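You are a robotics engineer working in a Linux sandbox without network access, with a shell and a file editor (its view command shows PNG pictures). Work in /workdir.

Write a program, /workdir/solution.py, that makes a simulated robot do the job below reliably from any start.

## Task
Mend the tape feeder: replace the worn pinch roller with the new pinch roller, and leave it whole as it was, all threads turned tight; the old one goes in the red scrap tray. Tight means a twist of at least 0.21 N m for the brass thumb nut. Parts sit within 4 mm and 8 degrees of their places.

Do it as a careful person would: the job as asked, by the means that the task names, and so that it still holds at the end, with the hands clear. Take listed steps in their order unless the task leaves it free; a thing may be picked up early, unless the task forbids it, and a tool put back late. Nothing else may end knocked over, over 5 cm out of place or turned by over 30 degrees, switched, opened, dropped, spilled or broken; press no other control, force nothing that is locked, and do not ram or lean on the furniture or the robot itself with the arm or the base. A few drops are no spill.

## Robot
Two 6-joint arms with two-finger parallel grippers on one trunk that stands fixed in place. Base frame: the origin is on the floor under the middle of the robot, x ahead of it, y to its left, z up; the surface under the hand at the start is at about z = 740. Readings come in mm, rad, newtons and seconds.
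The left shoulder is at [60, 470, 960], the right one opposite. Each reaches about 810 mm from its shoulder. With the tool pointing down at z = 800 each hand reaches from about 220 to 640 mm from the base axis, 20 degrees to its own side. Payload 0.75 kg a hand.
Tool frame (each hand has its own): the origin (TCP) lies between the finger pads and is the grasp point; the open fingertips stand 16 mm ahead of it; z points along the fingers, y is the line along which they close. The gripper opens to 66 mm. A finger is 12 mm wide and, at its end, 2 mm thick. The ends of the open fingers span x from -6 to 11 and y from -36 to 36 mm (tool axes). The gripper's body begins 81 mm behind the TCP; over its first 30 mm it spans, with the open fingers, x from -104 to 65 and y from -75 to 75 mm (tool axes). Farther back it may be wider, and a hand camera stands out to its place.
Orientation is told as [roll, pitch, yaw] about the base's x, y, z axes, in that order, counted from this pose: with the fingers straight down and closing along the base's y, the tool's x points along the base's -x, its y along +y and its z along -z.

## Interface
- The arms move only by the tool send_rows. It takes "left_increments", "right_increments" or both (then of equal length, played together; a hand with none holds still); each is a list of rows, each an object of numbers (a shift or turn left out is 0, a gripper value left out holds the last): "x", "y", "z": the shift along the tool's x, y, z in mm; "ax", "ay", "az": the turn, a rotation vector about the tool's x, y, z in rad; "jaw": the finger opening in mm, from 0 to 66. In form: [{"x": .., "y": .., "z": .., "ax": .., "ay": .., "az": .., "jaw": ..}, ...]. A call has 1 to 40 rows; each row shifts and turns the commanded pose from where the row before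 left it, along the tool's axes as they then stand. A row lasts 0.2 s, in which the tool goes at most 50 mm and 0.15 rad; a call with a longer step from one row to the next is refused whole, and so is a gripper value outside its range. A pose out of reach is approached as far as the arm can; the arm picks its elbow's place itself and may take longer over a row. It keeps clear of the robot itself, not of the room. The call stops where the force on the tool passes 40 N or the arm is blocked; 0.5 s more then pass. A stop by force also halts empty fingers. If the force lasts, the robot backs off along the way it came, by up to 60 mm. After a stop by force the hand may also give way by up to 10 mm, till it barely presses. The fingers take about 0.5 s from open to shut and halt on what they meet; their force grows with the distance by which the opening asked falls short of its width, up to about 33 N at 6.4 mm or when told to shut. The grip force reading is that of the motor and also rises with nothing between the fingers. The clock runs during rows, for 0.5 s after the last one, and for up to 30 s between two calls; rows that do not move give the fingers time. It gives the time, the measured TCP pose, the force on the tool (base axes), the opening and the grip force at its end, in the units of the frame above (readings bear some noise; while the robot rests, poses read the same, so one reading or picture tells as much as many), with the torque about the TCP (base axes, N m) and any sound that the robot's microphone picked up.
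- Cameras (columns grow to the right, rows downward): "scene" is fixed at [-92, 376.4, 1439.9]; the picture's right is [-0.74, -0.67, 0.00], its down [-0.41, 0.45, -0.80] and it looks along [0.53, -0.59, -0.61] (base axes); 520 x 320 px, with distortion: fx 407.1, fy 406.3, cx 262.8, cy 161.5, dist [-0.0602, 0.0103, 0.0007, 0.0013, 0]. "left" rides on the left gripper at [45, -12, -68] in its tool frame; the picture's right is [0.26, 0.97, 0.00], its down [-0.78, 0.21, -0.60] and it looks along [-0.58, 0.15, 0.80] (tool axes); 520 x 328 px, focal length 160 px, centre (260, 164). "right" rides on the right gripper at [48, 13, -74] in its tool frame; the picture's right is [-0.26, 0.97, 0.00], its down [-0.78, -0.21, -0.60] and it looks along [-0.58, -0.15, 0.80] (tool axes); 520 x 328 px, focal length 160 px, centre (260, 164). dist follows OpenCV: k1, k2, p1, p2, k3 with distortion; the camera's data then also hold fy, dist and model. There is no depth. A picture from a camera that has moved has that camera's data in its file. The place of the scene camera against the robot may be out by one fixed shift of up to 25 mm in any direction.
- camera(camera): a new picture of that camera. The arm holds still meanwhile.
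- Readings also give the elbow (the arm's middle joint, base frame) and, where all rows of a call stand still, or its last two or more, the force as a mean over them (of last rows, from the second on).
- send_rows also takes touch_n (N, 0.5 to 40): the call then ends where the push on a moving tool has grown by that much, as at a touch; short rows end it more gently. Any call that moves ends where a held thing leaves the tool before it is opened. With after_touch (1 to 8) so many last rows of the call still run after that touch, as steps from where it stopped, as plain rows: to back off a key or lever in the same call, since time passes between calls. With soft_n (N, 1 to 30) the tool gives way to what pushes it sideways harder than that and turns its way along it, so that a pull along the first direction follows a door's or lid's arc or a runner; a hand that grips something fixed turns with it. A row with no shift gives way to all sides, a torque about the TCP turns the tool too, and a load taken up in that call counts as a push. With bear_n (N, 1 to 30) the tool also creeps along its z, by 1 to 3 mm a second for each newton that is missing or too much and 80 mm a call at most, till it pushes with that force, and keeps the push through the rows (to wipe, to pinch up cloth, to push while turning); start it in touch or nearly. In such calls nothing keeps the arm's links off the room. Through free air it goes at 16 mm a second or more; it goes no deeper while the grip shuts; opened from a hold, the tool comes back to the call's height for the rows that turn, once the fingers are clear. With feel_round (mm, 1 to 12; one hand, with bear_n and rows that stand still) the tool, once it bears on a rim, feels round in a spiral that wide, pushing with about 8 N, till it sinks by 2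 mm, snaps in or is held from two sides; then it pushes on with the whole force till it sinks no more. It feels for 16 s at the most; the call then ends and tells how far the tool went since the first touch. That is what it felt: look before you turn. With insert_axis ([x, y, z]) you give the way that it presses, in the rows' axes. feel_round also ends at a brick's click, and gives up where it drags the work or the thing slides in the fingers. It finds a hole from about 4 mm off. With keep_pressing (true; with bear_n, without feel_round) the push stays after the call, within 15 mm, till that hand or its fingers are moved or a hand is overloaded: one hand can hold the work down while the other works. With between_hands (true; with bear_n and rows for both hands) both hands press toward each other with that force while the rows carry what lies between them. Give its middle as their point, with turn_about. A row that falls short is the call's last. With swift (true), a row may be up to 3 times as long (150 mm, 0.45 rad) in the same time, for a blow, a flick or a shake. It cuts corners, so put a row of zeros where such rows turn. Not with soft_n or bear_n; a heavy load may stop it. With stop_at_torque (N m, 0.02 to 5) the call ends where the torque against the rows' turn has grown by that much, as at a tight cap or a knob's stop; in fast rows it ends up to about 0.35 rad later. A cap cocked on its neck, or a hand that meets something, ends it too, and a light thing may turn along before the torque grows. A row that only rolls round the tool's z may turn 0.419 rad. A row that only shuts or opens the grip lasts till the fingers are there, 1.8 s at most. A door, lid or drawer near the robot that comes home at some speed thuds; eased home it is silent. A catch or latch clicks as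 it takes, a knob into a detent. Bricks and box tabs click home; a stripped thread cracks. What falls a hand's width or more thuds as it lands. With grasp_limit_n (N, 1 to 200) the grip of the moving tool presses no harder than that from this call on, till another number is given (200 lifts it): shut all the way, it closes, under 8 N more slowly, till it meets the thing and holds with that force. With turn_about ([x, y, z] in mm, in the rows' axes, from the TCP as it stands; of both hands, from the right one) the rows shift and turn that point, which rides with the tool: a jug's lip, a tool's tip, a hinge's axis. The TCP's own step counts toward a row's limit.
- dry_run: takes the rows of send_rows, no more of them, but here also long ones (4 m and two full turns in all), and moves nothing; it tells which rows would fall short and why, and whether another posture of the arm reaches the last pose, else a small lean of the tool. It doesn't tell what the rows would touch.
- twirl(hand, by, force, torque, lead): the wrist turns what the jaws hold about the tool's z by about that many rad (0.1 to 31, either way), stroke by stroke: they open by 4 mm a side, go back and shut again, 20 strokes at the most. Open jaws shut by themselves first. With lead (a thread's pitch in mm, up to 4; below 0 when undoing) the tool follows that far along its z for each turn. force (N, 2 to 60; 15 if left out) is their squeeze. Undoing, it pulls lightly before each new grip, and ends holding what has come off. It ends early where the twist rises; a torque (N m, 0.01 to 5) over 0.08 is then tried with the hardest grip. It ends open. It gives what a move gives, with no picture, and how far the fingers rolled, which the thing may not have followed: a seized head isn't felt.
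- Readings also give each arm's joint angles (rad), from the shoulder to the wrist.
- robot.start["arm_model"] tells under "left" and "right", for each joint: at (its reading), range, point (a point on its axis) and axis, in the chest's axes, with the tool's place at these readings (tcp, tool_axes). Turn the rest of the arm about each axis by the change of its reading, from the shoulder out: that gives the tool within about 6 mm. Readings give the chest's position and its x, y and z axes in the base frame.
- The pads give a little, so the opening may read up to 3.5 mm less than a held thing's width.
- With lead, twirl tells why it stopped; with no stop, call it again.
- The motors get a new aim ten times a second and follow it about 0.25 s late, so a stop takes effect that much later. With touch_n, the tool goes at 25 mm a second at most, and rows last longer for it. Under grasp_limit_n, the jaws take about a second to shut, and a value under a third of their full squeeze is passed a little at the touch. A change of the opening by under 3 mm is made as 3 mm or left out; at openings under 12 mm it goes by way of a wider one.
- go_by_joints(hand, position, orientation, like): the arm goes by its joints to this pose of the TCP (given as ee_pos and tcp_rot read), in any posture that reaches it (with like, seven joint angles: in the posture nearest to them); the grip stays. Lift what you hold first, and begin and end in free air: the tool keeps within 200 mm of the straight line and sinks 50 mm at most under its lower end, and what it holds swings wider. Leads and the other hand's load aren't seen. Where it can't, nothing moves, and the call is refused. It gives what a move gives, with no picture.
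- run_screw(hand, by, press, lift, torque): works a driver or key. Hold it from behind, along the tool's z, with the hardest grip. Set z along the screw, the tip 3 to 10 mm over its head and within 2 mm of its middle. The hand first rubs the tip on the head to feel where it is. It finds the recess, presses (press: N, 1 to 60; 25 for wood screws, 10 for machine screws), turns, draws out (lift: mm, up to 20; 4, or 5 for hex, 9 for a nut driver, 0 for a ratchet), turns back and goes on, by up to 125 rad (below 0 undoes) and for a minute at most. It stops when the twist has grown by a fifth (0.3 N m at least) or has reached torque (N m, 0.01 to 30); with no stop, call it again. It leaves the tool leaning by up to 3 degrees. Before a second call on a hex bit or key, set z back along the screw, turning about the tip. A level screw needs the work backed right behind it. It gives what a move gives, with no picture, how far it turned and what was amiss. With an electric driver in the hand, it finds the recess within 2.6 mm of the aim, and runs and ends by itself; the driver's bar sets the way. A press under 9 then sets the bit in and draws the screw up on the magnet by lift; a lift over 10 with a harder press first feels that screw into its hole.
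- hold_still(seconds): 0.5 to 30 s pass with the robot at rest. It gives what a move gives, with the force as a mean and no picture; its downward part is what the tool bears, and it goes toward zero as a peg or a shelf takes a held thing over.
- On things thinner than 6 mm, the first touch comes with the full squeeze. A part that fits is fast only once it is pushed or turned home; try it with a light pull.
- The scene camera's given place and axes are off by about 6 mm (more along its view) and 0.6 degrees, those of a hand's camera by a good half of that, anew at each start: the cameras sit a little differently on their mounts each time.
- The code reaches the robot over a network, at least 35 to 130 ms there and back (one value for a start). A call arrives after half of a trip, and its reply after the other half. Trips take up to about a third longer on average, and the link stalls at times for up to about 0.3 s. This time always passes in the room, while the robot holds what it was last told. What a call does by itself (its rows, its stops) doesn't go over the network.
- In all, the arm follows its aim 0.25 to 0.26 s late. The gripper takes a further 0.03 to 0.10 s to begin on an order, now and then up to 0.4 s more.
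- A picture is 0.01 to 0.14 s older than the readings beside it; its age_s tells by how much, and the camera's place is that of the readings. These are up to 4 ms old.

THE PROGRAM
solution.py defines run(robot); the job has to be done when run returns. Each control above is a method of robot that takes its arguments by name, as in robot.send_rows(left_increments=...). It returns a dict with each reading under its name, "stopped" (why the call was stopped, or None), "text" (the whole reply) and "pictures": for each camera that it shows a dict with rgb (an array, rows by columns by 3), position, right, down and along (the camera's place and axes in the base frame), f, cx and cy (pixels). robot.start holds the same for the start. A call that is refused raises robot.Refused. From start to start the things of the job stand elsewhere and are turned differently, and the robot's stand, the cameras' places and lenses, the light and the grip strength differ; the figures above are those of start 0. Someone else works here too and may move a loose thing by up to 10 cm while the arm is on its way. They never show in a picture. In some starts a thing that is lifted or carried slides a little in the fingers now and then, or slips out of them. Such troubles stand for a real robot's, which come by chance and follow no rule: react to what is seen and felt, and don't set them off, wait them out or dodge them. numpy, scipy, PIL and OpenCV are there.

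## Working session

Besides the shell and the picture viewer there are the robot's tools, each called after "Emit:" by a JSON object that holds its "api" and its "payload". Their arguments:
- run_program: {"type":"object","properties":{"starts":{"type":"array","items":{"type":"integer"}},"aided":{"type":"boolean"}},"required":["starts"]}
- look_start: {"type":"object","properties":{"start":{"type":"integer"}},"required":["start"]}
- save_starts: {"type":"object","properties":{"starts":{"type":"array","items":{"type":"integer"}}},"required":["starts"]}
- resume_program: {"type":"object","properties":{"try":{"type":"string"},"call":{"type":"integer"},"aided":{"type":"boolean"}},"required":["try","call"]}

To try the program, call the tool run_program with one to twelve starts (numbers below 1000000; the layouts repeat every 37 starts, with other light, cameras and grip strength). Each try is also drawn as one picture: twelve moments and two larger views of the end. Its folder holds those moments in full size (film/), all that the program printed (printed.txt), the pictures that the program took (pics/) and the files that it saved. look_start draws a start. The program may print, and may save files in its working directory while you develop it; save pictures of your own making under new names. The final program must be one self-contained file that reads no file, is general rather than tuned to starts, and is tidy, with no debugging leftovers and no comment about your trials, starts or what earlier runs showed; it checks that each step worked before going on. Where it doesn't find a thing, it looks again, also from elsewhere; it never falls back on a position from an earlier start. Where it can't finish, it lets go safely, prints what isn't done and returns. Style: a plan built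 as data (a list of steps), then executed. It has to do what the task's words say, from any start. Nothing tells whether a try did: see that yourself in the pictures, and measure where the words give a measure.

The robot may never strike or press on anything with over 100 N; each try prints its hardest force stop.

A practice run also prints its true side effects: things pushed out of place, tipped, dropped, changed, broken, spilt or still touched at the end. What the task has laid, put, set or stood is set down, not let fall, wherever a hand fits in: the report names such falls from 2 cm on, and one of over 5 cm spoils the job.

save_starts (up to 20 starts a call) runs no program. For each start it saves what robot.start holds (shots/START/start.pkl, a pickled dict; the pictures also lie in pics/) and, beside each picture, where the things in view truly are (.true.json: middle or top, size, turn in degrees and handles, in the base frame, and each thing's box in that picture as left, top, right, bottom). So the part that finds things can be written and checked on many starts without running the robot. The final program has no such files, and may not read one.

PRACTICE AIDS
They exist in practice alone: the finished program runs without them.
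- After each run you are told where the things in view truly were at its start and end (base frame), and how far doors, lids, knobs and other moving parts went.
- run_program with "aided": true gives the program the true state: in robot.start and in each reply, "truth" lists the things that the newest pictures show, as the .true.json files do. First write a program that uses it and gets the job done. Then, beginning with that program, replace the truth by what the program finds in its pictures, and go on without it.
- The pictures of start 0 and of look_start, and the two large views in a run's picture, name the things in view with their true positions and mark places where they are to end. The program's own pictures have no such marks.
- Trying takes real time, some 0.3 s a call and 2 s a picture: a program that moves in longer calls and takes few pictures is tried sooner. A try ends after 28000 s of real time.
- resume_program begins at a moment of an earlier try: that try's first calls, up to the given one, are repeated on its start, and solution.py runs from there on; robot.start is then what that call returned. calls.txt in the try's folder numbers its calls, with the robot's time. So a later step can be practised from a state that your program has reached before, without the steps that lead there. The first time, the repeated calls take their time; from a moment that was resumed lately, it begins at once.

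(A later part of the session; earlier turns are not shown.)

Emit:
{"api": "run_program", "payload": {"starts": [11,16,8,5], "aided": true}}

```text
start 11: the program ran to its end; ended at 265 s after 130 calls; force stops 0; side effects: feed bridge is still touched; picture: runs/011_start11/film.png
truly, at the start (base frame, mm): tape feeder frame middle [353.0, -165.0, 794.0], turned -92.0 degrees; drive roller middle [353.0, -165.0, 772.0], turned -92.0 degrees; new pinch roller middle [336.0, 184.0, 758.0], turned -26.0 degrees; pressure bridge middle [353.0, -165.0, 826.0], turned -92.0 degrees; brass thumb nut middle [355.0, -95.0, 843.0], turned -92.0 degrees; brass thumb nut middle [351.0, -235.0, 843.0], turned -92.0 degrees; worn pinch roller middle [353.0, -165.0, 806.0], turned -92.0 degrees; red scrap tray top [465.0, -370.0, 744.0], turned -90.0 degrees; roller rest middle [475.0, 150.0, 755.0], turned -90.0 degrees; leaflet middle [702.0, 19.0, 873.0], turned -82.0 degrees; red scrap tray middle [465.0, -370.0, 760.0], turned -90.0 degrees
truly, at the end (base frame, mm): tape feeder frame middle [353.0, -165.0, 794.0], turned -92.0 degrees; drive roller middle [353.0, -165.0, 772.0], turned -92.0 degrees; new pinch roller middle [336.0, 184.0, 758.0], turned -26.0 degrees; pressure bridge middle [352.0, -166.0, 830.0], turned -92.0 degrees; brass thumb nut middle [490.0, -177.0, 746.0], turned -128.0 degrees; brass thumb nut middle [313.0, -358.0, 746.0], turned -159.0 degrees; worn pinch roller middle [353.0, -165.0, 806.0], turned -92.0 degrees; red scrap tray top [465.0, -370.0, 744.0], turned -90.0 degrees; red scrap tray middle [465.0, -370.0, 760.0], turned -90.0 degrees; roller rest middle [475.0, 150.0, 755.0], turned -90.0 degrees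; leaflet middle [702.0, 19.0, 873.0], turned -82.0 degrees; aluminium spacer middle [380.0, -620.0, 751.0], turned -85.0 degrees; square sign block middle [305.0, -620.0, 755.0], turned -104.0 degrees
wn(cell,h,g))
                                                                                                              ~~~~~^^^^^^^^^^^^^^^^^^^^^^^^^^^^^^^^^^^^^^^^^^^^^^^^
  File "solution.py", line 1071, in bring
    pick(cell, hand, part, T)
    ~~~~^^^^^^^^^^^^^^^^^^^^^
  File "solution.py", line 951, in pick
    lift_out(cell, hand, part, take_hold(cell, hand, part))
    ~~~~~~~~^^^^^^^^^^^^^^^^^^^^^^^^^^^^^^^^^^^^^^^^^^^^^^^
  File "solution.py", line 936, in lift_out
    raise Trouble(f"the {part.name} does not come free")
<run_path>.Trouble: the pressure bridge does not come free

start 16: the program ran to its end; ended at 266 s after 130 calls; force stops 0; side effects: feed bridge is still touched; picture: runs/011_start16/film.png
truly, at the start (base frame, mm): tape feeder frame middle [344.0, -7.0, 794.0], turned -86.0 degrees; drive roller middle [344.0, -7.0, 772.0], turned -86.0 degrees; new pinch roller middle [549.0, 226.0, 758.0], turned 81.0 degrees; pressure bridge middle [344.0, -7.0, 826.0], turned -86.0 degrees; brass thumb nut middle [339.0, 63.0, 843.0], turned -86.0 degrees; brass thumb nut middle [349.0, -77.0, 843.0], turned -86.0 degrees; worn pinch roller middle [344.0, -7.0, 806.0], turned -86.0 degrees; red scrap tray top [465.0, -270.0, 744.0], turned -90.0 degrees; roller rest middle [475.0, 250.0, 755.0], turned -90.0 degrees; red scrap tray middle [465.0, -270.0, 760.0], turned -90.0 degrees; leaflet middle [711.0, -71.0, 873.0], turned -94.0 degrees
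truly, at the end (base frame, mm): tape feeder frame middle [344.0, -7.0, 794.0], turned -86.0 degrees; drive roller middle [344.0, -7.0, 772.0], turned -86.0 degrees; new pinch roller middle [549.0, 226.0, 758.0], turned 81.0 degrees; pressure bridge middle [343.0, -8.0, 828.0], turned -86.0 degrees; brass thumb nut middle [359.0, 193.0, 746.0], turned -81.0 degrees; brass thumb nut middle [313.0, -207.0, 746.0], turned -155.0 degrees; worn pinch roller middle [344.0, -7.0, 806.0], turned -86.0 degrees; red scrap tray top [465.0, -270.0, 744.0], turned -90.0 degrees; red scrap tray middle [465.0, -270.0, 760.0], turned -90.0 degrees; roller rest middle [475.0, 250.0, 755.0], turned -90.0 degrees; leaflet middle [711.0, -71.0, 873.0], turned -94.0 degrees
wn(cell,h,g))
                                                                                                              ~~~~~^^^^^^^^^^^^^^^^^^^^^^^^^^^^^^^^^^^^^^^^^^^^^^^^
  File "solution.py", line 1071, in bring
    pick(cell, hand, part, T)
    ~~~~^^^^^^^^^^^^^^^^^^^^^
  File "solution.py", line 951, in pick
    lift_out(cell, hand, part, take_hold(cell, hand, part))
    ~~~~~~~~^^^^^^^^^^^^^^^^^^^^^^^^^^^^^^^^^^^^^^^^^^^^^^^
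  File "solution.py", line 936, in lift_out
    raise Trouble(f"the {part.name} does not come free")
<run_path>.Trouble: the pressure bridge does not come free

start 8: the program ran to its end; ended at 141 s after 70 calls; force stops 0; side effects: feed nut is still touched; picture: runs/011_start8/film.png
truly, at the start (base frame, mm): tape feeder frame middle [441.0, 50.0, 794.0], turned -49.0 degrees; drive roller middle [441.0, 50.0, 772.0], turned -49.0 degrees; new pinch roller middle [327.0, 341.0, 758.0], turned -128.0 degrees; pressure bridge middle [441.0, 50.0, 826.0], turned -49.0 degrees; brass thumb nut middle [395.0, 102.0, 843.0], turned -49.0 degrees; brass thumb nut middle [487.0, -3.0, 843.0], turned -49.0 degrees; worn pinch roller middle [441.0, 50.0, 806.0], turned -49.0 degrees; red scrap tray top [465.0, -170.0, 744.0], turned -90.0 degrees; red scrap tray middle [465.0, -170.0, 760.0], turned -90.0 degrees; roller rest middle [475.0, 350.0, 755.0], turned -90.0 degrees; leaflet middle [687.0, -4.0, 873.0], turned -92.0 degrees; square sign block middle [305.0, -420.0, 755.0], turned -104.0 degrees; aluminium spacer middle [380.0, -420.0, 751.0], turned -85.0 degrees; cotton word block middle [460.0, -415.0, 755.0], turned -84.0 degrees
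truly, at the end (base frame, mm): tape feeder frame middle [441.0, 50.0, 794.0], turned -49.0 degrees; drive roller middle [441.0, 50.0, 772.0], turned -49.0 degrees; new pinch roller middle [327.0, 341.0, 758.0], turned -128.0 degrees; pressure bridge middle [441.0, 50.0, 826.0], turned -49.0 degrees; brass thumb nut middle [395.0, 103.0, 852.0], turned 96.0 degrees; brass thumb nut middle [487.0, -3.0, 843.0], turned -49.0 degrees; worn pinch roller middle [441.0, 50.0, 806.0], turned -49.0 degrees; red scrap tray top [465.0, -170.0, 744.0], turned -90.0 degrees; roller rest middle [475.0, 350.0, 755.0], turned -90.0 degrees; red scrap tray middle [465.0, -170.0, 760.0], turned -90.0 degrees; leaflet middle [687.0, -4.0, 873.0], turned -92.0 degrees; square sign block middle [305.0, -420.0, 755.0], turned -104.0 degrees; size letter block middle [305.0, -500.0, 755.0], turned -10.0 degrees; aluminium spacer middle [380.0, -420.0, 751.0], turned -85.0 degrees; thumb nut middle [380.0, -500.0, 745.0], turned 0.0 degrees; cotton word block middle [460.0, -415.0, 755.0], turned -84.0 degrees
bridge_off),('scrap',scrap),
                                                   ~~~~~~~^^^^^^^^^^^^^
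  File "solution.py", line 1193, in nut_off
    make_way(cell,Strokes(cell,P[k]).hand); h=unscrew(cell,P[k]); set_down(cell,h,table_goals(cell,P[k],[h.name],True))
                                              ~~~~~~~^^^^^^^^^^^
  File "solution.py", line 1062, in unscrew
    lift_out(cell, hand, nut, grip)
    ~~~~~~~~^^^^^^^^^^^^^^^^^^^^^^^
  File "solution.py", line 936, in lift_out
    raise Trouble(f"the {part.name} does not come free")
<run_path>.Trouble: the thumb nut does not come free

start 5: the program ran to its end; ended at 184 s after 91 calls; force stops 0; side effects: none; picture: runs/011_start5/film.png
truly, at the start (base frame, mm): tape feeder frame middle [393.0, 125.0, 794.0], turned -82.0 degrees; drive roller middle [393.0, 125.0, 772.0], turned -82.0 degrees; new pinch roller middle [538.0, 368.0, 758.0], turned 112.0 degrees; pressure bridge middle [393.0, 125.0, 826.0], turned -82.0 degrees; brass thumb nut middle [383.0, 195.0, 843.0], turned -82.0 degrees; brass thumb nut middle [402.0, 56.0, 843.0], turned -82.0 degrees; worn pinch roller middle [393.0, 125.0, 806.0], turned -82.0 degrees; red scrap tray top [515.0, -220.0, 744.0], turned -90.0 degrees; roller rest middle [421.0, 318.0, 755.0], turned -52.0 degrees; red scrap tray middle [515.0, -220.0, 760.0], turned -90.0 degrees
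truly, at the end (base frame, mm): tape feeder frame middle [408.0, 109.0, 794.0], turned -71.0 degrees; drive roller middle [407.0, 110.0, 772.0], turned -71.0 degrees; new pinch roller middle [538.0, 368.0, 758.0], turned 112.0 degrees; pressure bridge middle [409.0, 109.0, 826.0], turned -71.0 degrees; brass thumb nut middle [430.0, 43.0, 844.0], turned 34.0 degrees; worn pinch roller middle [407.0, 110.0, 806.0], turned -71.0 degrees; red scrap tray top [515.0, -220.0, 744.0], turned -90.0 degrees; roller rest middle [421.0, 318.0, 755.0], turned -52.0 degrees; square sign block middle [355.0, -470.0, 755.0], turned -104.0 degrees; red scrap tray middle [515.0, -220.0, 760.0], turned -90.0 degrees; leaflet middle [739.0, 64.0, 873.0], turned -87.0 degrees; size letter block middle [355.0, -550.0, 755.0], turned -10.0 degrees; aluminium spacer middle [430.0, -470.0, 751.0], turned -85.0 degrees; thumb nut middle [430.0, -550.0, 745.0], turned 0.0 degrees; cotton word block middle [510.0, -465.0, 755.0], turned -84.0 degrees; wash tub block middle [505.0, -550.0, 755.0], turned -82.0 degrees
da:nut_off('first nut')),('nut2 off',lambda:nut_off('second nut')),('bridge off',bridge_off),('scrap',scrap),
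                                                                                            ~~~~~~~^^^^^^^^^^^^^^
  File "solution.py", line 1193, in nut_off
    make_way(cell,Strokes(cell,P[k]).hand); h=unscrew(cell,P[k]); set_down(cell,h,table_goals(cell,P[k],[h.name],True))
                                              ~~~~~~~^^^^^^^^^^^
  File "solution.py", line 1055, in unscrew
    raise Trouble("the fingers missed a thumb nut")
<run_path>.Trouble: the fingers missed a thumb nut
```

```bash
ls /workdir/runs
```

```text
003_start0
004_start11
005_start0
005_start15
005_start16
005_start18
005_start22
005_start3
006_start11
007_start11
008_start11
009_start11
009_start6
010_start11
011_start11
011_start16
011_start5
011_start8
```

```bash
cd /workdir/runs && tail -42 011_start11/out.txt | head -24 | cut -c1-260; echo; grep -n "step\|creep" 011_start11/out.txt | cut -c1-220; echo; grep -n "step\|creep" 011_start16/out.txt 011_start8/out.txt | cut -c1-240
```

```text
     truth [353.0, -165.0, 794.0] -92.0 [('new pinch', [-348.2, -29.2, 18.0], -26.0, 0), ('pressure ', [0.0, 0.0, 86.0], -92.0, 0), ('brass thu', [7.2, 137.3, 6.0], -128.0, 0), ('brass thu', [194.3, -33.2, 6.0], -159.0, 0), ('worn pinc', [0.0, 0.0, 66.0], -92.
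     fit 2 share 0.76 [0.2 0.9 0.9] [-0.6 -0.1  0.1]
==== MARK bridge off call 119 t 252.1
  travel r t 256.1 inF [ 21.9  -0.8 159.6] miss [-0.9 -1.9 -0.4] [-0.5 -0.   0.3] lag [  5  10 -12   2   5  -3] q6 -0.72 F [-5.4, -6.2, -0.6] [0.2, -0.14, -0.01] jaw 45.2 0.0
  [pic 20 call 121 right]
     truth [353.0, -165.0, 794.0] -92.0 [('new pinch', [-348.2, -29.2, 18.0], -26.0, 0), ('pressure ', [0.0, 0.0, 86.0], -92.0, 0), ('brass thu', [7.2, 137.3, 6.0], -128.0, 0), ('brass thu', [194.3, -33.2, 6.0], -159.0, 0), ('worn pinc', [0.0, 0.0, 66.0], -92.
     fit 19 share 0.73 [ 0.7 -0.8  0.3] [-0.1 -0.3 -0.1]
  [pic 21 call 123 right]
     truth [353.0, -165.0, 794.0] -92.0 [('new pinch', [-348.2, -29.2, 18.0], -26.0, 0), ('pressure ', [0.0, 0.0, 86.0], -92.0, 0), ('brass thu', [7.2, 137.3, 6.0], -128.0, 0), ('brass thu', [194.3, -33.2, 6.0], -159.0, 0), ('worn pinc', [0.0, 0.0, 66.0], -92.
     fit 19 share 0.76 [ 0. -0.  0.] [-0.1 -0.1 -0.1]
  settle r t 258.7 inF [ 19.1  -0.5 105.7] miss [-0.4  0.9  0.7] [ 0.1 -0.2  0.5] lag [ 4 10  2  8  1  9] q6 -0.72 F [1.9, 0.1, 3.2] [-0.2, 0.13, 0.06] jaw 45.2 0.0
  settle r t 261.7 inF [20.2 -0.3 99.4] miss [-0.3 -0.1 -0.6] [-0.1 -0.1  0.5] lag [  4 -27   2   8  11   2] q6 -0.72 F [6.1, 5.0, -3.5] [0.12, -0.15, 0.06] jaw 45.2 0.0
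      step r t 263.9 inF [ 21.1  -1.1 101.5] miss [-0.4 -0.7 -2. ] [-0.3  0.3  0.1] lag [  4 -32  -7   7   8   6] q6 -0.73 F [1.6, -0.8, -2.7] [0.14, -0.21, 0.06] jaw 27.3 32.8
      step r t 264.9 inF [ 21.   -0.8 103.7] miss [-0.2 -0.5 -3.5] [-0.4  0.4  0.1] lag [  5 -38  -5   7   8   9] q6 -0.73 F [2.6, 1.0, -8.3] [0.13, -0.22, 0.02] jaw 27.3 32.3
  creep False r t 264.9 inF [ 21.   -0.8 103.7] miss [ -0.2  -0.5 -22.1] [-0.4  0.4  0.1] lag [  5 -38  -5   7   8   9] q6 -0.73 F [2.6, 1.0, -8.3] [0.13, -0.22, 0.02] jaw 27.3 32.3
Traceback (most recent call last):
  File "solution.py", line 1178, in run
    try: experiment(cell)
         ~~~~~~~~~~^^^^^^
  File "solution.py", line 1214, in experiment
    steps(cell,[('begin',begin),('nut1 off',lambda:nut_off('first nut')),('nut2 off',lambda:nut_off('second nut')),('bridge off',bridge_off),('scrap',scrap),
    ~~~~~^^^^^^^^^^^^^^^^^^^^^^^^^^^^^^^^^^^^^^^^^^^^^^^^^^^^^^^^^^^^^^^^^^^^^^^^^^^^^^^^^^^^^^^^^^^^^^^^^^^^^^^^^^^^^^^^^^^^^^^^^^^^^^^^^^^^^^^^^^^^^^^^^^^^

73:      step r t 133.9 inF [-70.8  -0.3 124.9] miss [-0.3  0.5  0.6] [0.1 0.  0.8] lag [  1 -35  -9   7   6   1] q6 -2.87 F [0.3, -0.1, -5.0] [0.26, -0.08, 0.01] jaw 26.4 32.9
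74:      step r t 135.2 inF [-70.8   0.7 129.1] miss [0.7 0.5 1.6] [ 0.  -0.1 -0.2] lag [ -1 -35  -6   7   4  -2] q6 -2.85 F [-0.8, -1.6, -5.0] [0.21, -0.08, 0.03] jaw 26.4 32.2
75:      step r t 136.1 inF [-69.5  -1.  129.5] miss [-1.1 -0.8 -1.2] [-0.2  0.2  0.1] lag [ -1 -36   5   6   6  -2] q6 -2.86 F [4.7, 5.9, -4.6] [0.15, -0.2, 0.02] jaw 26.4 33.0
76:      step r t 137.3 inF [-70.5  -0.  134. ] miss [-0.1  0.2  0.1] [-0.2  0.2  0.2] lag [ -1 -39  -4   6  -1   1] q6 -2.86 F [-0.8, -1.3, -5.7] [0.21, -0.21, 0.02] jaw 26.4 32.8
77:      step r t 138.3 inF [-70.7   0.2 136.5] miss [ 0.1  0.4 -0.6] [ 0.1 -0.   0.1] lag [ -1 -36   7   6   3   5] q6 -2.86 F [5.1, 8.0, -3.2] [0.17, -0.17, 0.05] jaw 26.4 33.2
78:  creep True r t 138.3 inF [-70.7   0.2 136.5] miss [ 0.1  0.4 -0.6] [ 0.1 -0.   0.1] lag [ -1 -36   7   6   3   5] q6 -2.86 F [5.1, 8.0, -3.2] [0.17, -0.17, 0.05] jaw 26.4 33.2
88:      step r t 148.4 inF [  7.4 138.2  21.3] miss [-0.1  2.2  0.1] [ 0.3  0.4 -0.1] lag [ -1   1   1  -3 -10   5] q6 -0.06 F [-9.2, -5.7, 2.6] [-0.06, 0.03, 0.03] jaw 26.4 32.9
89:      step r t 149.3 inF [  7.3 137.8  19.7] miss [-0.5  2.3  0.3] [ 0.4  0.3 -0.1] lag [ -2 -38  15  -3  -6   4] q6 -0.06 F [9.2, 6.7, -3.6] [-0.13, 0.21, -0.03] jaw 26.4 33.3
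90:      step r t 150.5 inF [  7.7 137.4  18.4] miss [-0.9  1.9  0.7] [ 0.3  0.1 -0.2] lag [-2  8  8 -1 -2  1] q6 -0.05 F [0.4, 0.1, 12.5] [-0.02, -0.13, -0.03] jaw 26.4 32.6
91:      step r t 151.3 inF [  7.7 137.3  18.5] miss [-1.   1.9  2.6] [ 0.3  0.1 -0.2] lag [-2 12  8 -1 -5  1] q6 -0.05 F [-8.6, -5.4, 7.9] [0.1, -0.22, -0.05] jaw 26.4 32.6
92:  creep False r t 151.3 inF [  7.7 137.3  18.5] miss [-1.   1.9  8. ] [ 0.3  0.1 -0.2] lag [-2 12  8 -1 -5  1] q6 -0.05 F [-8.6, -5.4, 7.9] [0.1, -0.22, -0.05] jaw 26.4 32.6
124:      step r t 229.2 inF [ 69.9  -0.6 124.8] miss [-0.   0.3  0.1] [ 0.1 -0.1  0.5] lag [  1 -25  -9   1  11   2] q6 -2.87 F [1.6, 2.1, -5.3] [0.12, -0.22, 0.02] jaw 26.1 33.7
125:      step r t 230.1 inF [ 71.1  -0.5 127.6] miss [-0.  -0.9 -0.3] [ 0.1 -0.1  0.3] lag [  0 -23 -13   1  13  10] q6 -2.86 F [-0.3, 1.0, -7.1] [0.15, -0.22, 0.02] jaw 26.1 32.8
126:      step r t 231.4 inF [ 70.9  -1.7 130.6] miss [-1.2 -0.6 -0.5] [0.  0.  0.3] lag [  6 -23 -14   0  13   8] q6 -2.86 F [-0.4, -1.3, -5.5] [0.11, -0.21, 0.03] jaw 26.1 32.9
127:      step r t 232.6 inF [ 71.8  -1.2 134. ] miss [-0.7 -1.5 -0.3] [-0.   0.1  0.3] lag [  1 -23 -13  -1  10  11] q6 -2.87 F [-1.5, 0.5, -6.0] [0.15, -0.21, 0.01] jaw 26.1 33.7
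128:      step r t 233.8 inF [ 71.6  -1.3 136.5] miss [-0.9 -1.3 -1.1] [-0.5 -0.1  0.7] lag [  3 -26 -12   4   9   7] q6 -2.86 F [-0.5, -0.9, -5.0] [0.2, -0.15, 0.03] jaw 26.1 32.7
129:  creep True r t 233.8 inF [ 71.6  -1.3 136.5] miss [-0.9 -1.3 -1.1] [-0.5 -0.1  0.7] lag [  3 -26 -12   4   9   7] q6 -2.86 F [-0.5, -0.9, -5.0] [0.2, -0.15, 0.03] jaw 26.1 32.7
139:      step r t 244.5 inF [194.8 -34.8  23.2] miss [0.5 1.3 0.5] [ 0.2 -0.1  0.6] lag [  5   9   5 -10   9  16] q6 0.32 F [0.0, -0.9, 1.5] [0.12, -0.22, -0.02] jaw 26.1 32.9
140:      step r t 245.5 inF [195.9 -34.3  21.5] miss [1.  0.1 0.7] [-0.  -0.2  0.3] lag [-1  9  5 -3 -1  5] q6 0.34 F [0.7, 0.6, 3.1] [-0.09, 0.27, -0.06] jaw 26.1 32.6
141:      step r t 246.5 inF [195.6 -34.7  19. ] miss [0.6 0.4 0. ] [ 0.3 -0.  -0.1] lag [ 1  7  5 -3  0 13] q6 0.33 F [-0.9, -0.7, 5.2] [-0.15, 0.22, 0.06] jaw 26.1 33.0
142:      step r t 247.5 inF [195.5 -34.8  18.9] miss [0.6 0.5 1.7] [-0.  -0.1  0.3] lag [ 5 14  5 -3 -6  3] q6 0.34 F [-1.9, -0.9, 11.6] [-0.2, 0.23, -0.11] jaw 26.1 33.0
143:      step r t 248.5 inF [195.4 -34.4  18.5] miss [0.9 0.6 3.2] [ 0.4 -0.1  0.1] lag [  2  19   5  -6 -10  20] q6 0.32 F [-4.3, -2.4, 17.7] [-0.33, 0.25, 0.04] jaw 26.1 33.2
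144:  creep False r t 248.5 inF [195.4 -34.4  18.5] miss [0.9 0.6 8.7] [ 0.4 -0.1  0.1] lag [  2  19   5  -6 -10  20] q6 0.32 F [-4.3, -2.4, 17.7] [-0.33, 0.25, 0.04] jaw 26.1 33.2
158:      step r t 263.9 inF [ 21.1  -1.1 101.5] miss [-0.4 -0.7 -2. ] [-0.3  0.3  0.1] lag [  4 -32  -7   7   8   6] q6 -0.73 F [1.6, -0.8, -2.7] [0.14, -0.21, 0.06] jaw 27.3 32.8
159:      step r t 264.9 inF [ 21.   -0.8 103.7] miss [-0.2 -0.5 -3.5] [-0.4  0.4  0.1] lag [  5 -38  -5   7   8   9] q6 -0.73 F [2.6, 1.0, -8.3] [0.13, -0.22, 0.02] jaw 27.3 32.3
160:  creep False r t 264.9 inF [ 21.   -0.8 103.7] miss [ -0.2  -0.5 -22.1] [-0.4  0.4  0.1] lag [  5 -38  -5   7   8   9] q6 -0.73 F [2.6, 1.0, -8.3] [0.13, -0.22, 0.02] jaw 27.3 32.3
166:    steps(cell,[('begin',begin),('nut1 off',lambda:nut_off('first nut')),('nut2 off',lambda:nut_off('second nut')),('bridge off',bridge_off),('scrap',scrap),
172:  File "solution.py", line 1184, in steps

011_start16/out.txt:74:      step l t 129.0 inF [-69.7  -0.  125.2] miss [-0.2 -0.   0.4] [0.  0.  0.2] lag [  1 -29  -7   3   1  -2] q6 2.86 F [-1.7, 1.7, -4.9] [-0.17, -0.18, -0.02] jaw 26.5 33.0
011_start16/out.txt:75:      step l t 130.1 inF [-68.7   0.4 129.8] miss [ 0.3 -0.9  1.9] [-0.2 -0.2  0.1] lag [  1 -27  -5   3   2 -12] q6 2.86 F [1.4, -1.5, -4.0] [-0.02, 0.03, -0.02] jaw 26.5 33.1
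011_start16/out.txt:76:      step l t 131.3 inF [-69.1   0.3 132.5] miss [ 0.1 -0.5  1.4] [-0.1 -0.  -0.1] lag [ -4 -28  -5   2   0  -7] q6 2.86 F [-2.4, 1.6, -5.1] [-0.23, -0.09, 0.06] jaw 26.5 33.0
011_start16/out.txt:77:      step l t 132.3 inF [-69.6  -0.  134.7] miss [-0.2 -0.   0.3] [-0.1 -0.1 -0.1] lag [ -5 -27 -10   4   5  -8] q6 2.86 F [-0.3, 0.4, -5.6] [-0.22, -0.08, 0.02] jaw 26.5 33.0
011_start16/out.txt:78:      step l t 133.2 inF [-69.7   0.1 137.7] miss [-0.1  0.1  0.2] [-0.   0.  -0.2] lag [ -4 -29  -7   2   2  -7] q6 2.86 F [-1.2, 1.7, -5.4] [-0.2, -0.09, -0.01] jaw 26.5 33.1
011_start16/out.txt:79:  creep True l t 133.2 inF [-69.7   0.1 137.7] miss [-0.1  0.1  0.2] [-0.   0.  -0.2] lag [ -4 -29  -7   2   2  -7] q6 2.86 F [-1.2, 1.7, -5.4] [-0.2, -0.09, -0.01] jaw 26.5 33.1
011_start16/out.txt:89:      step l t 142.3 inF [-201.    27.1   23.7] miss [ 0.3 -1.   0.4] [-0.4 -0.2  0.4] lag [ -4  15 -10  -5   0  -2] q6 0.22 F [-4.8, 4.8, 2.8] [0.14, 0.18, 0.02] jaw 26.2 33.0
011_start16/out.txt:90:      step l t 143.1 inF [-201.3   27.7   22.9] miss [ 0.9 -0.7  1.6] [-0.4 -0.1 -0.1] lag [-2 16 -7 -5  4 -4] q6 0.21 F [-5.0, 3.7, 0.9] [0.01, -0.05, 0.01] jaw 26.2 32.9
011_start16/out.txt:91:      step l t 144.1 inF [-199.6   26.7   21.1] miss [ 0.  -2.5  1.8] [-0.3 -0.3 -0.1] lag [-2 16 -6 -2 -6  0] q6 0.22 F [-3.4, 4.4, 1.4] [0.16, 0.21, 0.0] jaw 26.2 33.1
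011_start16/out.txt:92:      step l t 145.3 inF [-200.5   25.8   18.8] miss [-1.  -1.6  1.4] [-0.2 -0.1  0.4] lag [-8 17 11 -2 -6 -6] q6 0.23 F [1.8, -4.5, 8.1] [0.09, 0.17, -0.05] jaw 26.5 32.7
011_start16/out.txt:93:      step l t 146.3 inF [-200.3   26.6   18.6] miss [-0.2 -1.8  3.2] [-0.6 -0.1 -0. ] lag [ -5  22 -10  -9  -6  -3] q6 0.21 F [-7.5, 5.8, 8.2] [0.3, 0.16, 0.01] jaw 26.5 32.7
011_start16/out.txt:94:  creep False l t 146.3 inF [-200.3   26.6   18.6] miss [-0.2 -1.8  7.2] [-0.6 -0.1 -0. ] lag [ -5  22 -10  -9  -6  -3] q6 0.21 F [-7.5, 5.8, 8.2] [0.3, 0.16, 0.01] jaw 26.5 32.7
011_start16/out.txt:127:      step r t 232.4 inF [ 69.6   0.5 122.3] miss [ 0.1 -0.3 -2.4] [-0.  -0.   0.5] lag [ -2 -32 -11   1   9  -1] q6 -2.87 F [0.9, 1.6, -5.0] [0.13, -0.11, -0.01] jaw 26.2 32.6
011_start16/out.txt:128:      step r t 233.4 inF [ 69.4   0.5 126.1] miss [-0.  -0.1 -1.8] [ 0.1 -0.2  0.3] lag [ -3 -29 -14   2  13   7] q6 -2.86 F [1.1, 2.9, -4.8] [0.14, -0.09, 0.03] jaw 26.2 32.9
011_start16/out.txt:129:      step r t 234.5 inF [ 70.5  -0.4 128.9] miss [-0.8 -1.3 -2.2] [0.1 0.4 0.1] lag [ -1 -29 -16  -3   9  10] q6 -2.86 F [-0.2, -0.9, -5.2] [0.1, -0.14, 0.02] jaw 26.2 32.7
011_start16/out.txt:130:      step r t 235.7 inF [ 69.7  -0.4 132.5] miss [-0.8 -0.5 -1.8] [ 0.2  0.2 -0.3] lag [  4 -28 -16  -3  12   1] q6 -2.86 F [0.7, 0.0, -5.9] [0.08, -0.08, -0.02] jaw 26.2 33.3
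011_start16/out.txt:131:      step r t 236.7 inF [ 69.4  -0.5 136.5] miss [-0.9 -0.2 -1. ] [ 0.2  0.2 -0.2] lag [  4 -27 -14  -3   9   2] q6 -2.86 F [0.1, 0.6, -4.3] [0.14, -0.12, 0.0] jaw 26.2 33.0
011_start16/out.txt:132:  creep True r t 236.7 inF [ 69.4  -0.5 136.5] miss [-0.9 -0.2 -1. ] [ 0.2  0.2 -0.2] lag [  4 -27 -14  -3   9   2] q6 -2.86 F [0.1, 0.6, -4.3] [0.14, -0.12, 0.0] jaw 26.2 33.0
011_start16/out.txt:142:      step r t 247.2 inF [199.5 -45.3  24.4] miss [-0.1  0.7  0.8] [ 0.4 -0.   0. ] lag [ -3  14 -10  -6   8  10] q6 0.58 F [-4.6, -4.2, 2.3] [0.13, -0.11, 0.05] jaw 26.2 33.2
011_start16/out.txt:143:      step r t 248.2 inF [199.1 -44.9  24.2] miss [0.3 1.1 2.5] [ 0.4 -0.1 -0.1] lag [ 4 18 -8 -5  7  8] q6 0.58 F [-1.3, -2.2, 2.1] [-0.15, 0.08, 0.07] jaw 26.2 33.1
011_start16/out.txt:144:      step r t 249.2 inF [199.  -45.8  20.8] miss [-0.5  1.1  0.9] [ 0.1  0.2 -0.1] lag [ 1 12 -5 -3 -6  3] q6 0.59 F [-4.0, -5.2, 2.6] [-0.08, 0.06, -0.05] jaw 26.2 33.6
011_start16/out.txt:145:      step r t 250.4 inF [198.5 -44.7  19.2] miss [0.4 1.7 1.2] [ 0.4 -0.2 -0.1] lag [-4 14  4 -4  3  5] q6 0.58 F [-0.4, 0.2, 2.3] [0.06, -0.03, -0.05] jaw 26.2 33.0
011_start16/out.txt:146:      step r t 251.2 inF [198.6 -44.8  19.1] miss [0.4 1.6 3. ] [ 0.4 -0.2  0. ] lag [-4 19  4 -4 -2  7] q6 0.58 F [-1.0, -0.4, 8.8] [-0.16, 0.13, -0.02] jaw 26.2 33.8
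011_start16/out.txt:147:  creep False r t 251.2 inF [198.6 -44.8  19.1] miss [0.4 1.6 8.6] [ 0.4 -0.2  0. ] lag [-4 19  4 -4 -2  7] q6 0.58 F [-1.0, -0.4, 8.8] [-0.16, 0.13, -0.02] jaw 26.2 33.8
011_start16/out.txt:161:      step r t 265.3 inF [ 20.6  -0.4 100.6] miss [-1.  -0.7 -2.8] [-0.2  0.3  0.1] lag [ -3 -33 -11   1   4   3] q6 -0.62 F [-0.2, 1.5, -5.7] [0.11, -0.11, 0.01] jaw 27.4 32.4
011_start16/out.txt:162:      step r t 266.3 inF [ 20.8  -0.7 102.2] miss [-1.3 -0.9 -4.9] [-0.3  0.5  0. ] lag [ -3 -37 -11  -3   5   4] q6 -0.62 F [0.3, 1.7, -6.6] [0.07, -0.17, -0.04] jaw 27.4 33.1
011_start16/out.txt:163:  creep False r t 266.3 inF [ 20.8  -0.7 102.2] miss [ -1.3  -0.9 -23.5] [-0.3  0.5  0. ] lag [ -3 -37 -11  -3   5   4] q6 -0.62 F [0.3, 1.7, -6.6] [0.07, -0.17, -0.04] jaw 27.4 33.1
011_start16/out.txt:169:    steps(cell,[('begin',begin),('nut1 off',lambda:nut_off('first nut')),('nut2 off',lambda:nut_off('second nut')),('bridge off',bridge_off),('scrap',scrap),
011_start16/out.txt:175:  File "solution.py", line 1184, in steps
011_start8/out.txt:74:      step l t 139.7 inF [-70.1  -0.3 121.7] miss [-0.6  0.3 -1.7] [0.1 0.  0.1] lag [  2 -27 -12   9   7  -3] q6 2.87 F [3.4, -1.9, -3.7] [-0.13, -0.1, 0.0] jaw 26.5 33.1
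011_start8/out.txt:75:      step l t 140.9 inF [-70.6  -0.2 122.9] miss [-0.9  0.7 -3.7] [0.3 0.2 0.3] lag [ -6 -32 -10   9   4  -7] q6 2.88 F [-0.9, -0.3, -5.3] [-0.2, -0.16, -0.03] jaw 26.5 32.7
011_start8/out.txt:76:  creep False l t 140.9 inF [-70.6  -0.2 122.9] miss [ -0.9   0.7 -13.3] [0.3 0.2 0.3] lag [ -6 -32 -10   9   4  -7] q6 2.88 F [-0.9, -0.3, -5.3] [-0.2, -0.16, -0.03] jaw 26.5 32.7
011_start8/out.txt:82:    steps(cell,[('begin',begin),('nut1 off',lambda:nut_off('first nut')),('nut2 off',lambda:nut_off('second nut')),('bridge off',bridge_off),('scrap',scrap),
011_start8/out.txt:88:  File "solution.py", line 1184, in steps
011_start8/out.txt:92:    steps(cell,[('begin',begin),('nut1 off',lambda:nut_off('first nut')),('nut2 off',lambda:nut_off('second nut')),('bridge off',bridge_off),('scrap',scrap),
```

```bash
cd /workdir/runs && grep -v "truth" 011_start5/out.txt | cut -c1-220 | head -135
```

```text
==== MARK begin call 0 t 0.0
  travel l t 2.1 inF [-304.5  -53.   323.3] miss [-1.9 -0.8  3.3] [-1.1 -0.6 -0. ] lag [  5 -15  11 -11  -7   4] q6 -0.01 F [5.6, -2.4, 4.0] [0.02, 0.17, 0.03] jaw 66.1 0.0
  travel r t 5.9 inF [ 528.4 -169.8  322. ] miss [-1.6 -1.9  2. ] [ 1.2 -1.1  0.3] lag [ 18  -8   0 -23   6  21] q6 -0.03 F [6.9, 1.6, 2.2] [-0.02, -0.17, -0.02] jaw 66.1 0.1
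  [pic 0 call 4 left]
     mount True [ 49.3 -11.7 -79.5]
     fit 23 share 0.52 [14.3 -9.8  4.1] [-0.7 -2.3 -0.6]
  [pic 1 call 6 left]
     mount True [ 49.2 -11.7 -79.5]
     fit 23 share 0.60 [ 0.   1.3 -2.1] [ 0.3 -0.4 -0.3]
  [pic 2 call 8 left]
     mount True [ 49.2 -11.8 -79.6]
     fit 23 share 0.64 [-0.5  1.1 -0.7] [ 0.2 -0.2 -0. ]
  [pic 3 call 10 left]
     mount True [ 49.  -12.1 -79.6]
     fit 23 share 0.80 [-0.2 -0.3 -0.2] [ 0.2  0.1 -0.2]
  [pic 4 call 12 left]
     mount True [ 49.  -12.1 -79.6]
     fit 23 share 0.65 [0.3 0.8 1. ] [0.1 0.1 0.2]
  travel l t 28.9 inF [-305.2  -45.1  322.9] miss [-0.7  1.7  2.9] [-0.5 -0.9  0.2] lag [  7 -15 -13 -10  11  15] q6 -0.04 F [0.6, -1.0, -4.0] [-0.04, -0.15, 0.06] jaw 66.1 0.1
  [pic 5 call 15 right]
     mount True [ 50.   12.8 -72.3]
     fit 23 share 0.52 [ -1.3 -11.4  -3. ] [-4.   2.2 -3.3]
  [pic 6 call 17 right]
     mount True [ 50.   12.8 -72.1]
     fit 23 share 0.58 [0.6 0.6 0.7] [-0.1  0.6 -0.2]
  [pic 7 call 19 right]
     mount False [ 49.9  12.8 -72.2]
     fit 23 share 0.67 [0.8 1.2 0.2] [ 0.3  0.  -0. ]
  [pic 8 call 21 right]
     mount True [ 50.1  12.9 -71.8]
     fit 23 share 0.65 [0.5 0.8 1.1] [ 0.2 -0.  -0.2]
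  [pic 9 call 23 right]
     mount True [ 50.1  13.  -71.8]
     fit 23 share 0.59 [ 0.   0.5 -0. ] [-0.1  0.3 -0.3]
==== MARK nut1 off call 23 t 48.8
  travel r t 54.7 inF [ 527.6 -169.4  319.5] miss [-2.9 -2.5 -0.5] [ 0.9 -0.3  0.4] lag [ 17 -14  -3 -20  13  23] q6 0.01 F [6.9, 2.2, 3.1] [0.09, -0.14, -0.09] jaw 66.1 0.0
  travel l t 57.5 inF [-71.1   0.2 162.9] miss [ 0.   1.1 -2.4] [ 0.1  0.  -0.1] lag [  5  13 -16  -4  -1   8] q6 -0.00 F [-6.0, 4.8, -0.4] [0.15, 0.23, 0.01] jaw 45.1 0.2
  [pic 10 call 26 left]
     fit 23 share 0.61 [ 0.1  0.7 -0.2] [ 0.2  0.1 -0.2]
  [pic 11 call 28 left]
     fit 23 share 0.76 [-0.9  0.6 -0.4] [ 0.3 -0.1  0. ]
  settle l t 65.6 inF [-69.7  -0.  116.7] miss [ 0.  -0.3  1.4] [-0.1 -0.5  0.1] lag [  1 -24   7  -1   0  -1] q6 -2.86 F [6.3, -5.6, -1.0] [0.11, 0.2, 0.02] jaw 45.1 0.1
  roll -5.74 False l t 69.8 inF [-69.9  -0.3 117.4] miss [0. 0. 0.] [0. 0. 0.] lag [  0 -20   4   1   2   5] q6 2.87 F [3.7, -3.6, 0.8] [0.04, -0.29, -0.02] jaw 26.9 33.0
  roll 5.74 False l t 74.0 inF [-69.6  -0.5 117.7] miss [0. 0. 0.] [0. 0. 0.] lag [  0 -18   2  -1   5  -8] q6 -2.86 F [5.1, -5.2, -0.5] [0.14, 0.12, -0.03] jaw 39.9 0.1
  settle l t 77.7 inF [-70.   -0.8 116.1] miss [-0.8 -0.1 -0.1] [ 0.1  0.  -0.1] lag [  1 -25  -8   5   4   0] q6 -2.87 F [-0.6, 1.2, -5.3] [-0.09, -0.17, -0.01] jaw 39.9 0.1
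  roll -5.74 False l t 81.7 inF [-70.6  -0.3 117.5] miss [0. 0. 0.] [0. 0. 0.] lag [  4 -24  -5   2  -2  18] q6 2.85 F [-0.5, 3.1, -2.3] [-0.05, -0.39, -0.05] jaw 26.9 32.6
  roll 5.74 False l t 85.6 inF [-68.2   0.  118.4] miss [0. 0. 0.] [0. 0. 0.] lag [  1 -23  -3   2   4 -12] q6 -2.86 F [0.8, -0.2, -2.4] [-0.08, 0.0, -0.02] jaw 39.9 0.0
  settle l t 86.6 inF [-70.4  -0.2 116.5] miss [-0.3  0.3 -0.6] [ 0.2 -0.  -0.4] lag [-3  8  8 -1  4 -2] q6 -2.87 F [1.7, -1.2, 2.8] [-0.01, 0.04, 0.05] jaw 39.9 0.1
  roll -5.74 False l t 90.6 inF [-70.6  -0.2 117. ] miss [0. 0. 0.] [0. 0. 0.] lag [-2  9  8 -4  2 12] q6 2.85 F [-2.2, -0.5, 9.0] [-0.2, -0.09, -0.06] jaw 26.9 33.2
  roll 5.74 False l t 95.4 inF [-72.9  -1.  114.3] miss [0. 0. 0.] [0. 0. 0.] lag [ -1   6   2   0   3 -10] q6 -2.86 F [-0.3, -0.3, 1.9] [0.08, 0.01, -0.03] jaw 39.9 0.0
  settle l t 96.3 inF [-70.3  -0.2 117.9] miss [-0.2  0.2 -0.1] [ 0.   0.2 -0.3] lag [  2 -27  -6   3   1   4] q6 -2.88 F [-0.4, 1.8, -4.7] [-0.06, -0.14, -0.01] jaw 39.9 0.0
  roll -5.74 False l t 100.3 inF [-70.   -0.1 119.1] miss [0. 0. 0.] [0. 0. 0.] lag [  2 -25  -5   3   0  13] q6 2.85 F [1.3, 0.2, -0.1] [0.04, 0.03, -0.05] jaw 26.9 32.6
  roll 5.74 False l t 104.3 inF [-67.7   0.4 120.7] miss [0. 0. 0.] [0. 0. 0.] lag [  0 -22  -4   0   5 -15] q6 -2.86 F [2.0, -2.7, -1.8] [-0.02, 0.09, 0.05] jaw 39.9 0.0
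  settle l t 105.3 inF [-70.    0.6 119.2] miss [0.6 0.1 0.2] [-0.  -0.3 -0.1] lag [-3  9  7  1  6  2] q6 -2.87 F [1.9, -1.4, 2.4] [-0.05, -0.01, 0.01] jaw 39.9 0.1
  roll -5.74 False l t 109.2 inF [-69.8   0.2 119.8] miss [0. 0. 0.] [0. 0. 0.] lag [-3 10  9 -2  2 12] q6 2.86 F [-0.7, 0.6, 11.4] [-0.17, -0.05, -0.03] jaw 26.6 33.1
  roll 5.74 False l t 114.0 inF [-72.3  -0.8 116.2] miss [0. 0. 0.] [0. 0. 0.] lag [ -1   4   4  -1   1 -10] q6 -2.86 F [-3.6, 2.5, 1.0] [-0.15, -0.07, 0.03] jaw 39.5 0.1
  settle l t 115.0 inF [-70.5   0.1 119. ] miss [ 0.   0.5 -0.9] [ 0.1 -0.   0.1] lag [  2 -28  -8  -1   2   0] q6 -2.87 F [-0.5, 0.6, -4.7] [0.02, 0.01, 0.0] jaw 39.5 0.1
  roll -5.74 False l t 119.0 inF [-69.9   0.1 120.2] miss [0. 0. 0.] [0. 0. 0.] lag [  0 -27  -5   4  -2  11] q6 2.86 F [0.9, 1.0, -0.2] [-0.03, 0.13, -0.07] jaw 26.6 33.1
  roll 5.74 False l t 123.0 inF [-68.    0.9 122.6] miss [0. 0. 0.] [0. 0. 0.] lag [  0 -23  -2   0   1 -12] q6 -2.86 F [-1.7, 0.6, -3.6] [-0.11, -0.08, 0.04] jaw 40.6 0.0
  settle l t 127.9 inF [-69.7   0.3 120.5] miss [ 0.4 -0.3 -0.3] [-0.2  0.  -0. ] lag [-3  8  6 -2  9  3] q6 -2.87 F [-0.8, -0.8, 1.7] [-0.1, -0.22, -0.03] jaw 40.6 0.1
  roll -5.74 False l t 131.9 inF [-69.9  -0.  120.8] miss [0. 0. 0.] [0. 0. 0.] lag [-4  8  8 -1  5  6] q6 2.86 F [0.9, -2.5, 7.3] [-0.05, 0.05, 0.01] jaw 26.2 32.7
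      step l t 133.1 inF [-70.2  -0.  123.4] miss [-0.1  0.3 -0.6] [0.1 0.2 0.4] lag [ -3 -29  -6  -2   6   2] q6 2.87 F [-0.7, -1.0, -6.0] [-0.1, -0.24, 0.07] jaw 26.2 33.4
      step l t 134.2 inF [-70.2  -0.3 127.2] miss [-0.3  0.3  0. ] [0.2 0.1 0.1] lag [  0 -27  -7   1   5  -6] q6 2.87 F [0.4, -0.1, -6.1] [-0.2, -0.15, 0.05] jaw 26.2 33.0
      step l t 135.4 inF [-70.8  -0.5 129.5] miss [-0.6  0.9 -0.9] [ 0.1  0.1 -0.1] lag [ -3 -28 -10   2   8   1] q6 2.86 F [-0.7, 1.3, -4.9] [-0.16, -0.17, 0.0] jaw 26.2 33.6
      step l t 136.6 inF [-70.7  -0.5 133. ] miss [-0.6  0.8 -0.6] [ 0.1  0.1 -0.1] lag [  1 -27 -10   2   7   0] q6 2.86 F [-0.3, 2.2, -5.8] [-0.15, -0.15, 0.01] jaw 26.2 32.9
      step l t 137.6 inF [-70.8  -0.7 136.3] miss [-0.8  0.8 -0.5] [ 0.1  0.1 -0.1] lag [  1 -27 -10   2   7  -1] q6 2.86 F [-1.2, 1.1, -5.7] [-0.16, -0.17, 0.0] jaw 26.2 32.9
  creep True l t 137.6 inF [-70.8  -0.7 136.3] miss [-0.8  0.8 -0.5] [ 0.1  0.1 -0.1] lag [  1 -27 -10   2   7  -1] q6 2.86 F [-1.2, 1.1, -5.7] [-0.16, -0.17, 0.0] jaw 26.2 32.9
  [pic 12 call 62 left]
     fit 2 share 0.87 [ 0.2 -0.2 -1.2] [-0.  -0.3  0.1]
     grip True [-0.1  0.2 13. ] z axis [-0.01 -0.   -1.  ]
  travel l t 142.5 inF [-185.6  -66.9   65.5] miss [ 1.1 -0.3  1.5] [-0.1  0.1 -0.1] lag [-1 10 12 -4 -9  3] q6 1.06 F [2.3, -1.3, 3.4] [0.06, 0.15, 0.03] jaw 26.2 32.8
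  [pic 13 call 64 left]
     fit 2 share 0.85 [-0.3 -0.2 -0.5] [-0.1 -0.4  0.1]
     grip True [-0.4  0.2 13.5] z axis [-0.01 -0.01 -1.  ]
      step l t 145.2 inF [-185.   -68.4   25. ] miss [ 0.1 -1.   0.3] [-0.1  0.1  0.1] lag [-5  8  9 -5 -3  2] q6 1.08 F [0.5, -1.6, 2.8] [0.12, 0.19, 0.01] jaw 26.2 33.2
      step l t 145.9 inF [-185.4  -67.8   23.2] miss [ 0.6 -0.6  0.4] [-0.1  0.1  0.1] lag [-2  8  9 -6 -4  5] q6 1.07 F [0.9, -1.3, 2.9] [0.12, 0.17, -0.03] jaw 26.2 32.9
      step l t 146.9 inF [-185.9  -68.4   20.9] miss [-0.1 -0.2 -0. ] [-0.   0.1  0.1] lag [ 1  8  8 -4 -3  4] q6 1.08 F [1.5, -0.6, 2.9] [0.15, 0.17, -0.04] jaw 26.2 33.0
      step l t 147.7 inF [-185.8  -68.1   19.2] miss [ 0.3 -0.2  0.2] [-0.1  0.1  0.1] lag [ 2  8  7 -7 -2  8] q6 1.07 F [1.6, -0.5, 3.5] [0.15, 0.17, -0.07] jaw 26.2 32.8
      step l t 148.5 inF [-185.7  -68.3   17.4] miss [ 0.1 -0.3  0.2] [-0.1 -0.   0.1] lag [ 0  9  6 -3 -1  3] q6 1.08 F [0.8, 0.7, 3.1] [0.15, 0.17, -0.06] jaw 26.2 33.4
      step l t 149.2 inF [-185.5  -68.3   16.4] miss [ 0.  -0.5  1.1] [-0.1 -0.   0.1] lag [ 0 12  7 -3 -4  2] q6 1.08 F [0.3, 1.8, 10.1] [0.2, 0.29, -0.02] jaw 26.2 32.4
      step l t 150.2 inF [-185.4  -68.2   16.2] miss [ 0.2 -0.7  2.8] [-0.2 -0.1  0.1] lag [-4 18  6 -6 -8  5] q6 1.08 F [-0.9, 2.9, 16.5] [0.34, 0.4, -0.01] jaw 26.2 32.9
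  creep False l t 150.2 inF [-185.4  -68.2   16.2] miss [ 0.2 -0.7  4.7] [-0.2 -0.1  0.1] lag [-4 18  6 -6 -8  5] q6 1.08 F [-0.9, 2.9, 16.5] [0.34, 0.4, -0.01] jaw 26.2 32.9
  [pic 14 call 75 left]
     fit 2 share 0.82 [-0.3 -0.5  0.8] [-0.   0.2 -0.8]
==== MARK nut2 off call 75 t 154.2
  travel l t 157.9 inF [ 67.2  -0.3 163.6] miss [-0.7  2.7 -1.7] [0.4 0.3 0.5] lag [  2  11 -17   3   7  -9] q6 0.01 F [-7.5, 9.6, -2.4] [-0.07, -0.13, -0.01] jaw 45.1 0.1
  [pic 15 call 77 left]
     fit 21 share 0.65 [ 0.8 -1.9 -0.3] [ 0.1 -0.2  0. ]
  [pic 16 call 79 left]
     fit 21 share 0.68 [-0.3  0.2  0. ] [ 0.3 -0.5 -0.1]
  settle l t 164.6 inF [ 70.    0.  114.8] miss [ 0.  -0.  -0.5] [ 0.2 -0.1 -0.1] lag [-5  6  9  5 -4 -2] q6 -2.87 F [3.9, -2.7, 2.6] [0.15, 0.17, -0.01] jaw 45.1 0.0
  roll -5.74 False l t 168.6 inF [ 69.6   0.3 113.8] miss [0. 0. 0.] [0. 0. 0.] lag [-2  6  5  1  1 12] q6 2.86 F [4.1, -5.9, 10.4] [0.13, 0.18, -0.06] jaw 26.2 32.6
  roll 5.74 False l t 172.5 inF [ 68.7 -13.9 109.8] miss [0. 0. 0.] [0. 0. 0.] lag [-19   2  -2 -14 -27 -45] q6 -2.83 F [-19.3, 13.5, 7.3] [0.05, -0.08, 0.47] jaw 40.6 0.1
  settle l t 180.1 inF [ 69.5  -1.  115.9] miss [-1.1  0.4 -0.3] [ 0.1  0.1 -0.1] lag [ -5 -37   9   5   8  -3] q6 -2.87 F [8.3, -10.7, -2.8] [-0.17, -0.11, 0.0] jaw 40.6 0.1
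  roll -5.74 False l t 184.1 inF [ 66.8  -1.4 116.8] miss [0. 0. 0.] [0. 0. 0.] lag [ -3 -34   6   4  -2  10] q6 2.86 F [2.0, -2.8, -3.3] [-0.14, -0.17, 0.02] jaw 0.0 21.1
Traceback (most recent call last):
  File "solution.py", line 1178, in run
    try: experiment(cell)
         ~~~~~~~~~~^^^^^^
  File "solution.py", line 1214, in experiment
    steps(cell,[('begin',begin),('nut1 off',lambda:nut_off('first nut')),('nut2 off',lambda:nut_off('second nut')),('bridge off',bridge_off),('scrap',scrap),
    ~~~~~^^^^^^^^^^^^^^^^^^^^^^^^^^^^^^^^^^^^^^^^^^^^^^^^^^^^^^^^^^^^^^^^^^^^^^^^^^^^^^^^^^^^^^^^^^^^^^^^^^^^^^^^^^^^^^^^^^^^^^^^^^^^^^^^^^^^^^^^^^^^^^^^^^^^
  File "solution.py", line 1184, in steps
    for n,f in plan[names.index(RESUME[1]) if RESUME else 0:]: mark(cell,n); f()
                                                                             ~^^
  File "solution.py", line 1214, in <lambda>
    steps(cell,[('begin',begin),('nut1 off',lambda:nut_off('first nut')),('nut2 off',lambda:nut_off('second nut')),('bridge off',bridge_off),('scrap',scrap),
                                                                                            ~~~~~~~^^^^^^^^^^^^^^
  File "solution.py", line 1193, in nut_off
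    make_way(cell,Strokes(cell,P[k]).hand); h=unscrew(cell,P[k]); set_down(cell,h,table_goals(cell,P[k],[h.name],True))
                                              ~~~~~~~^^^^^^^^^^^
  File "solution.py", line 1055, in unscrew
    raise Trouble("the fingers missed a thumb nut")
<run_path>.Trouble: the fingers missed a thumb nut
```

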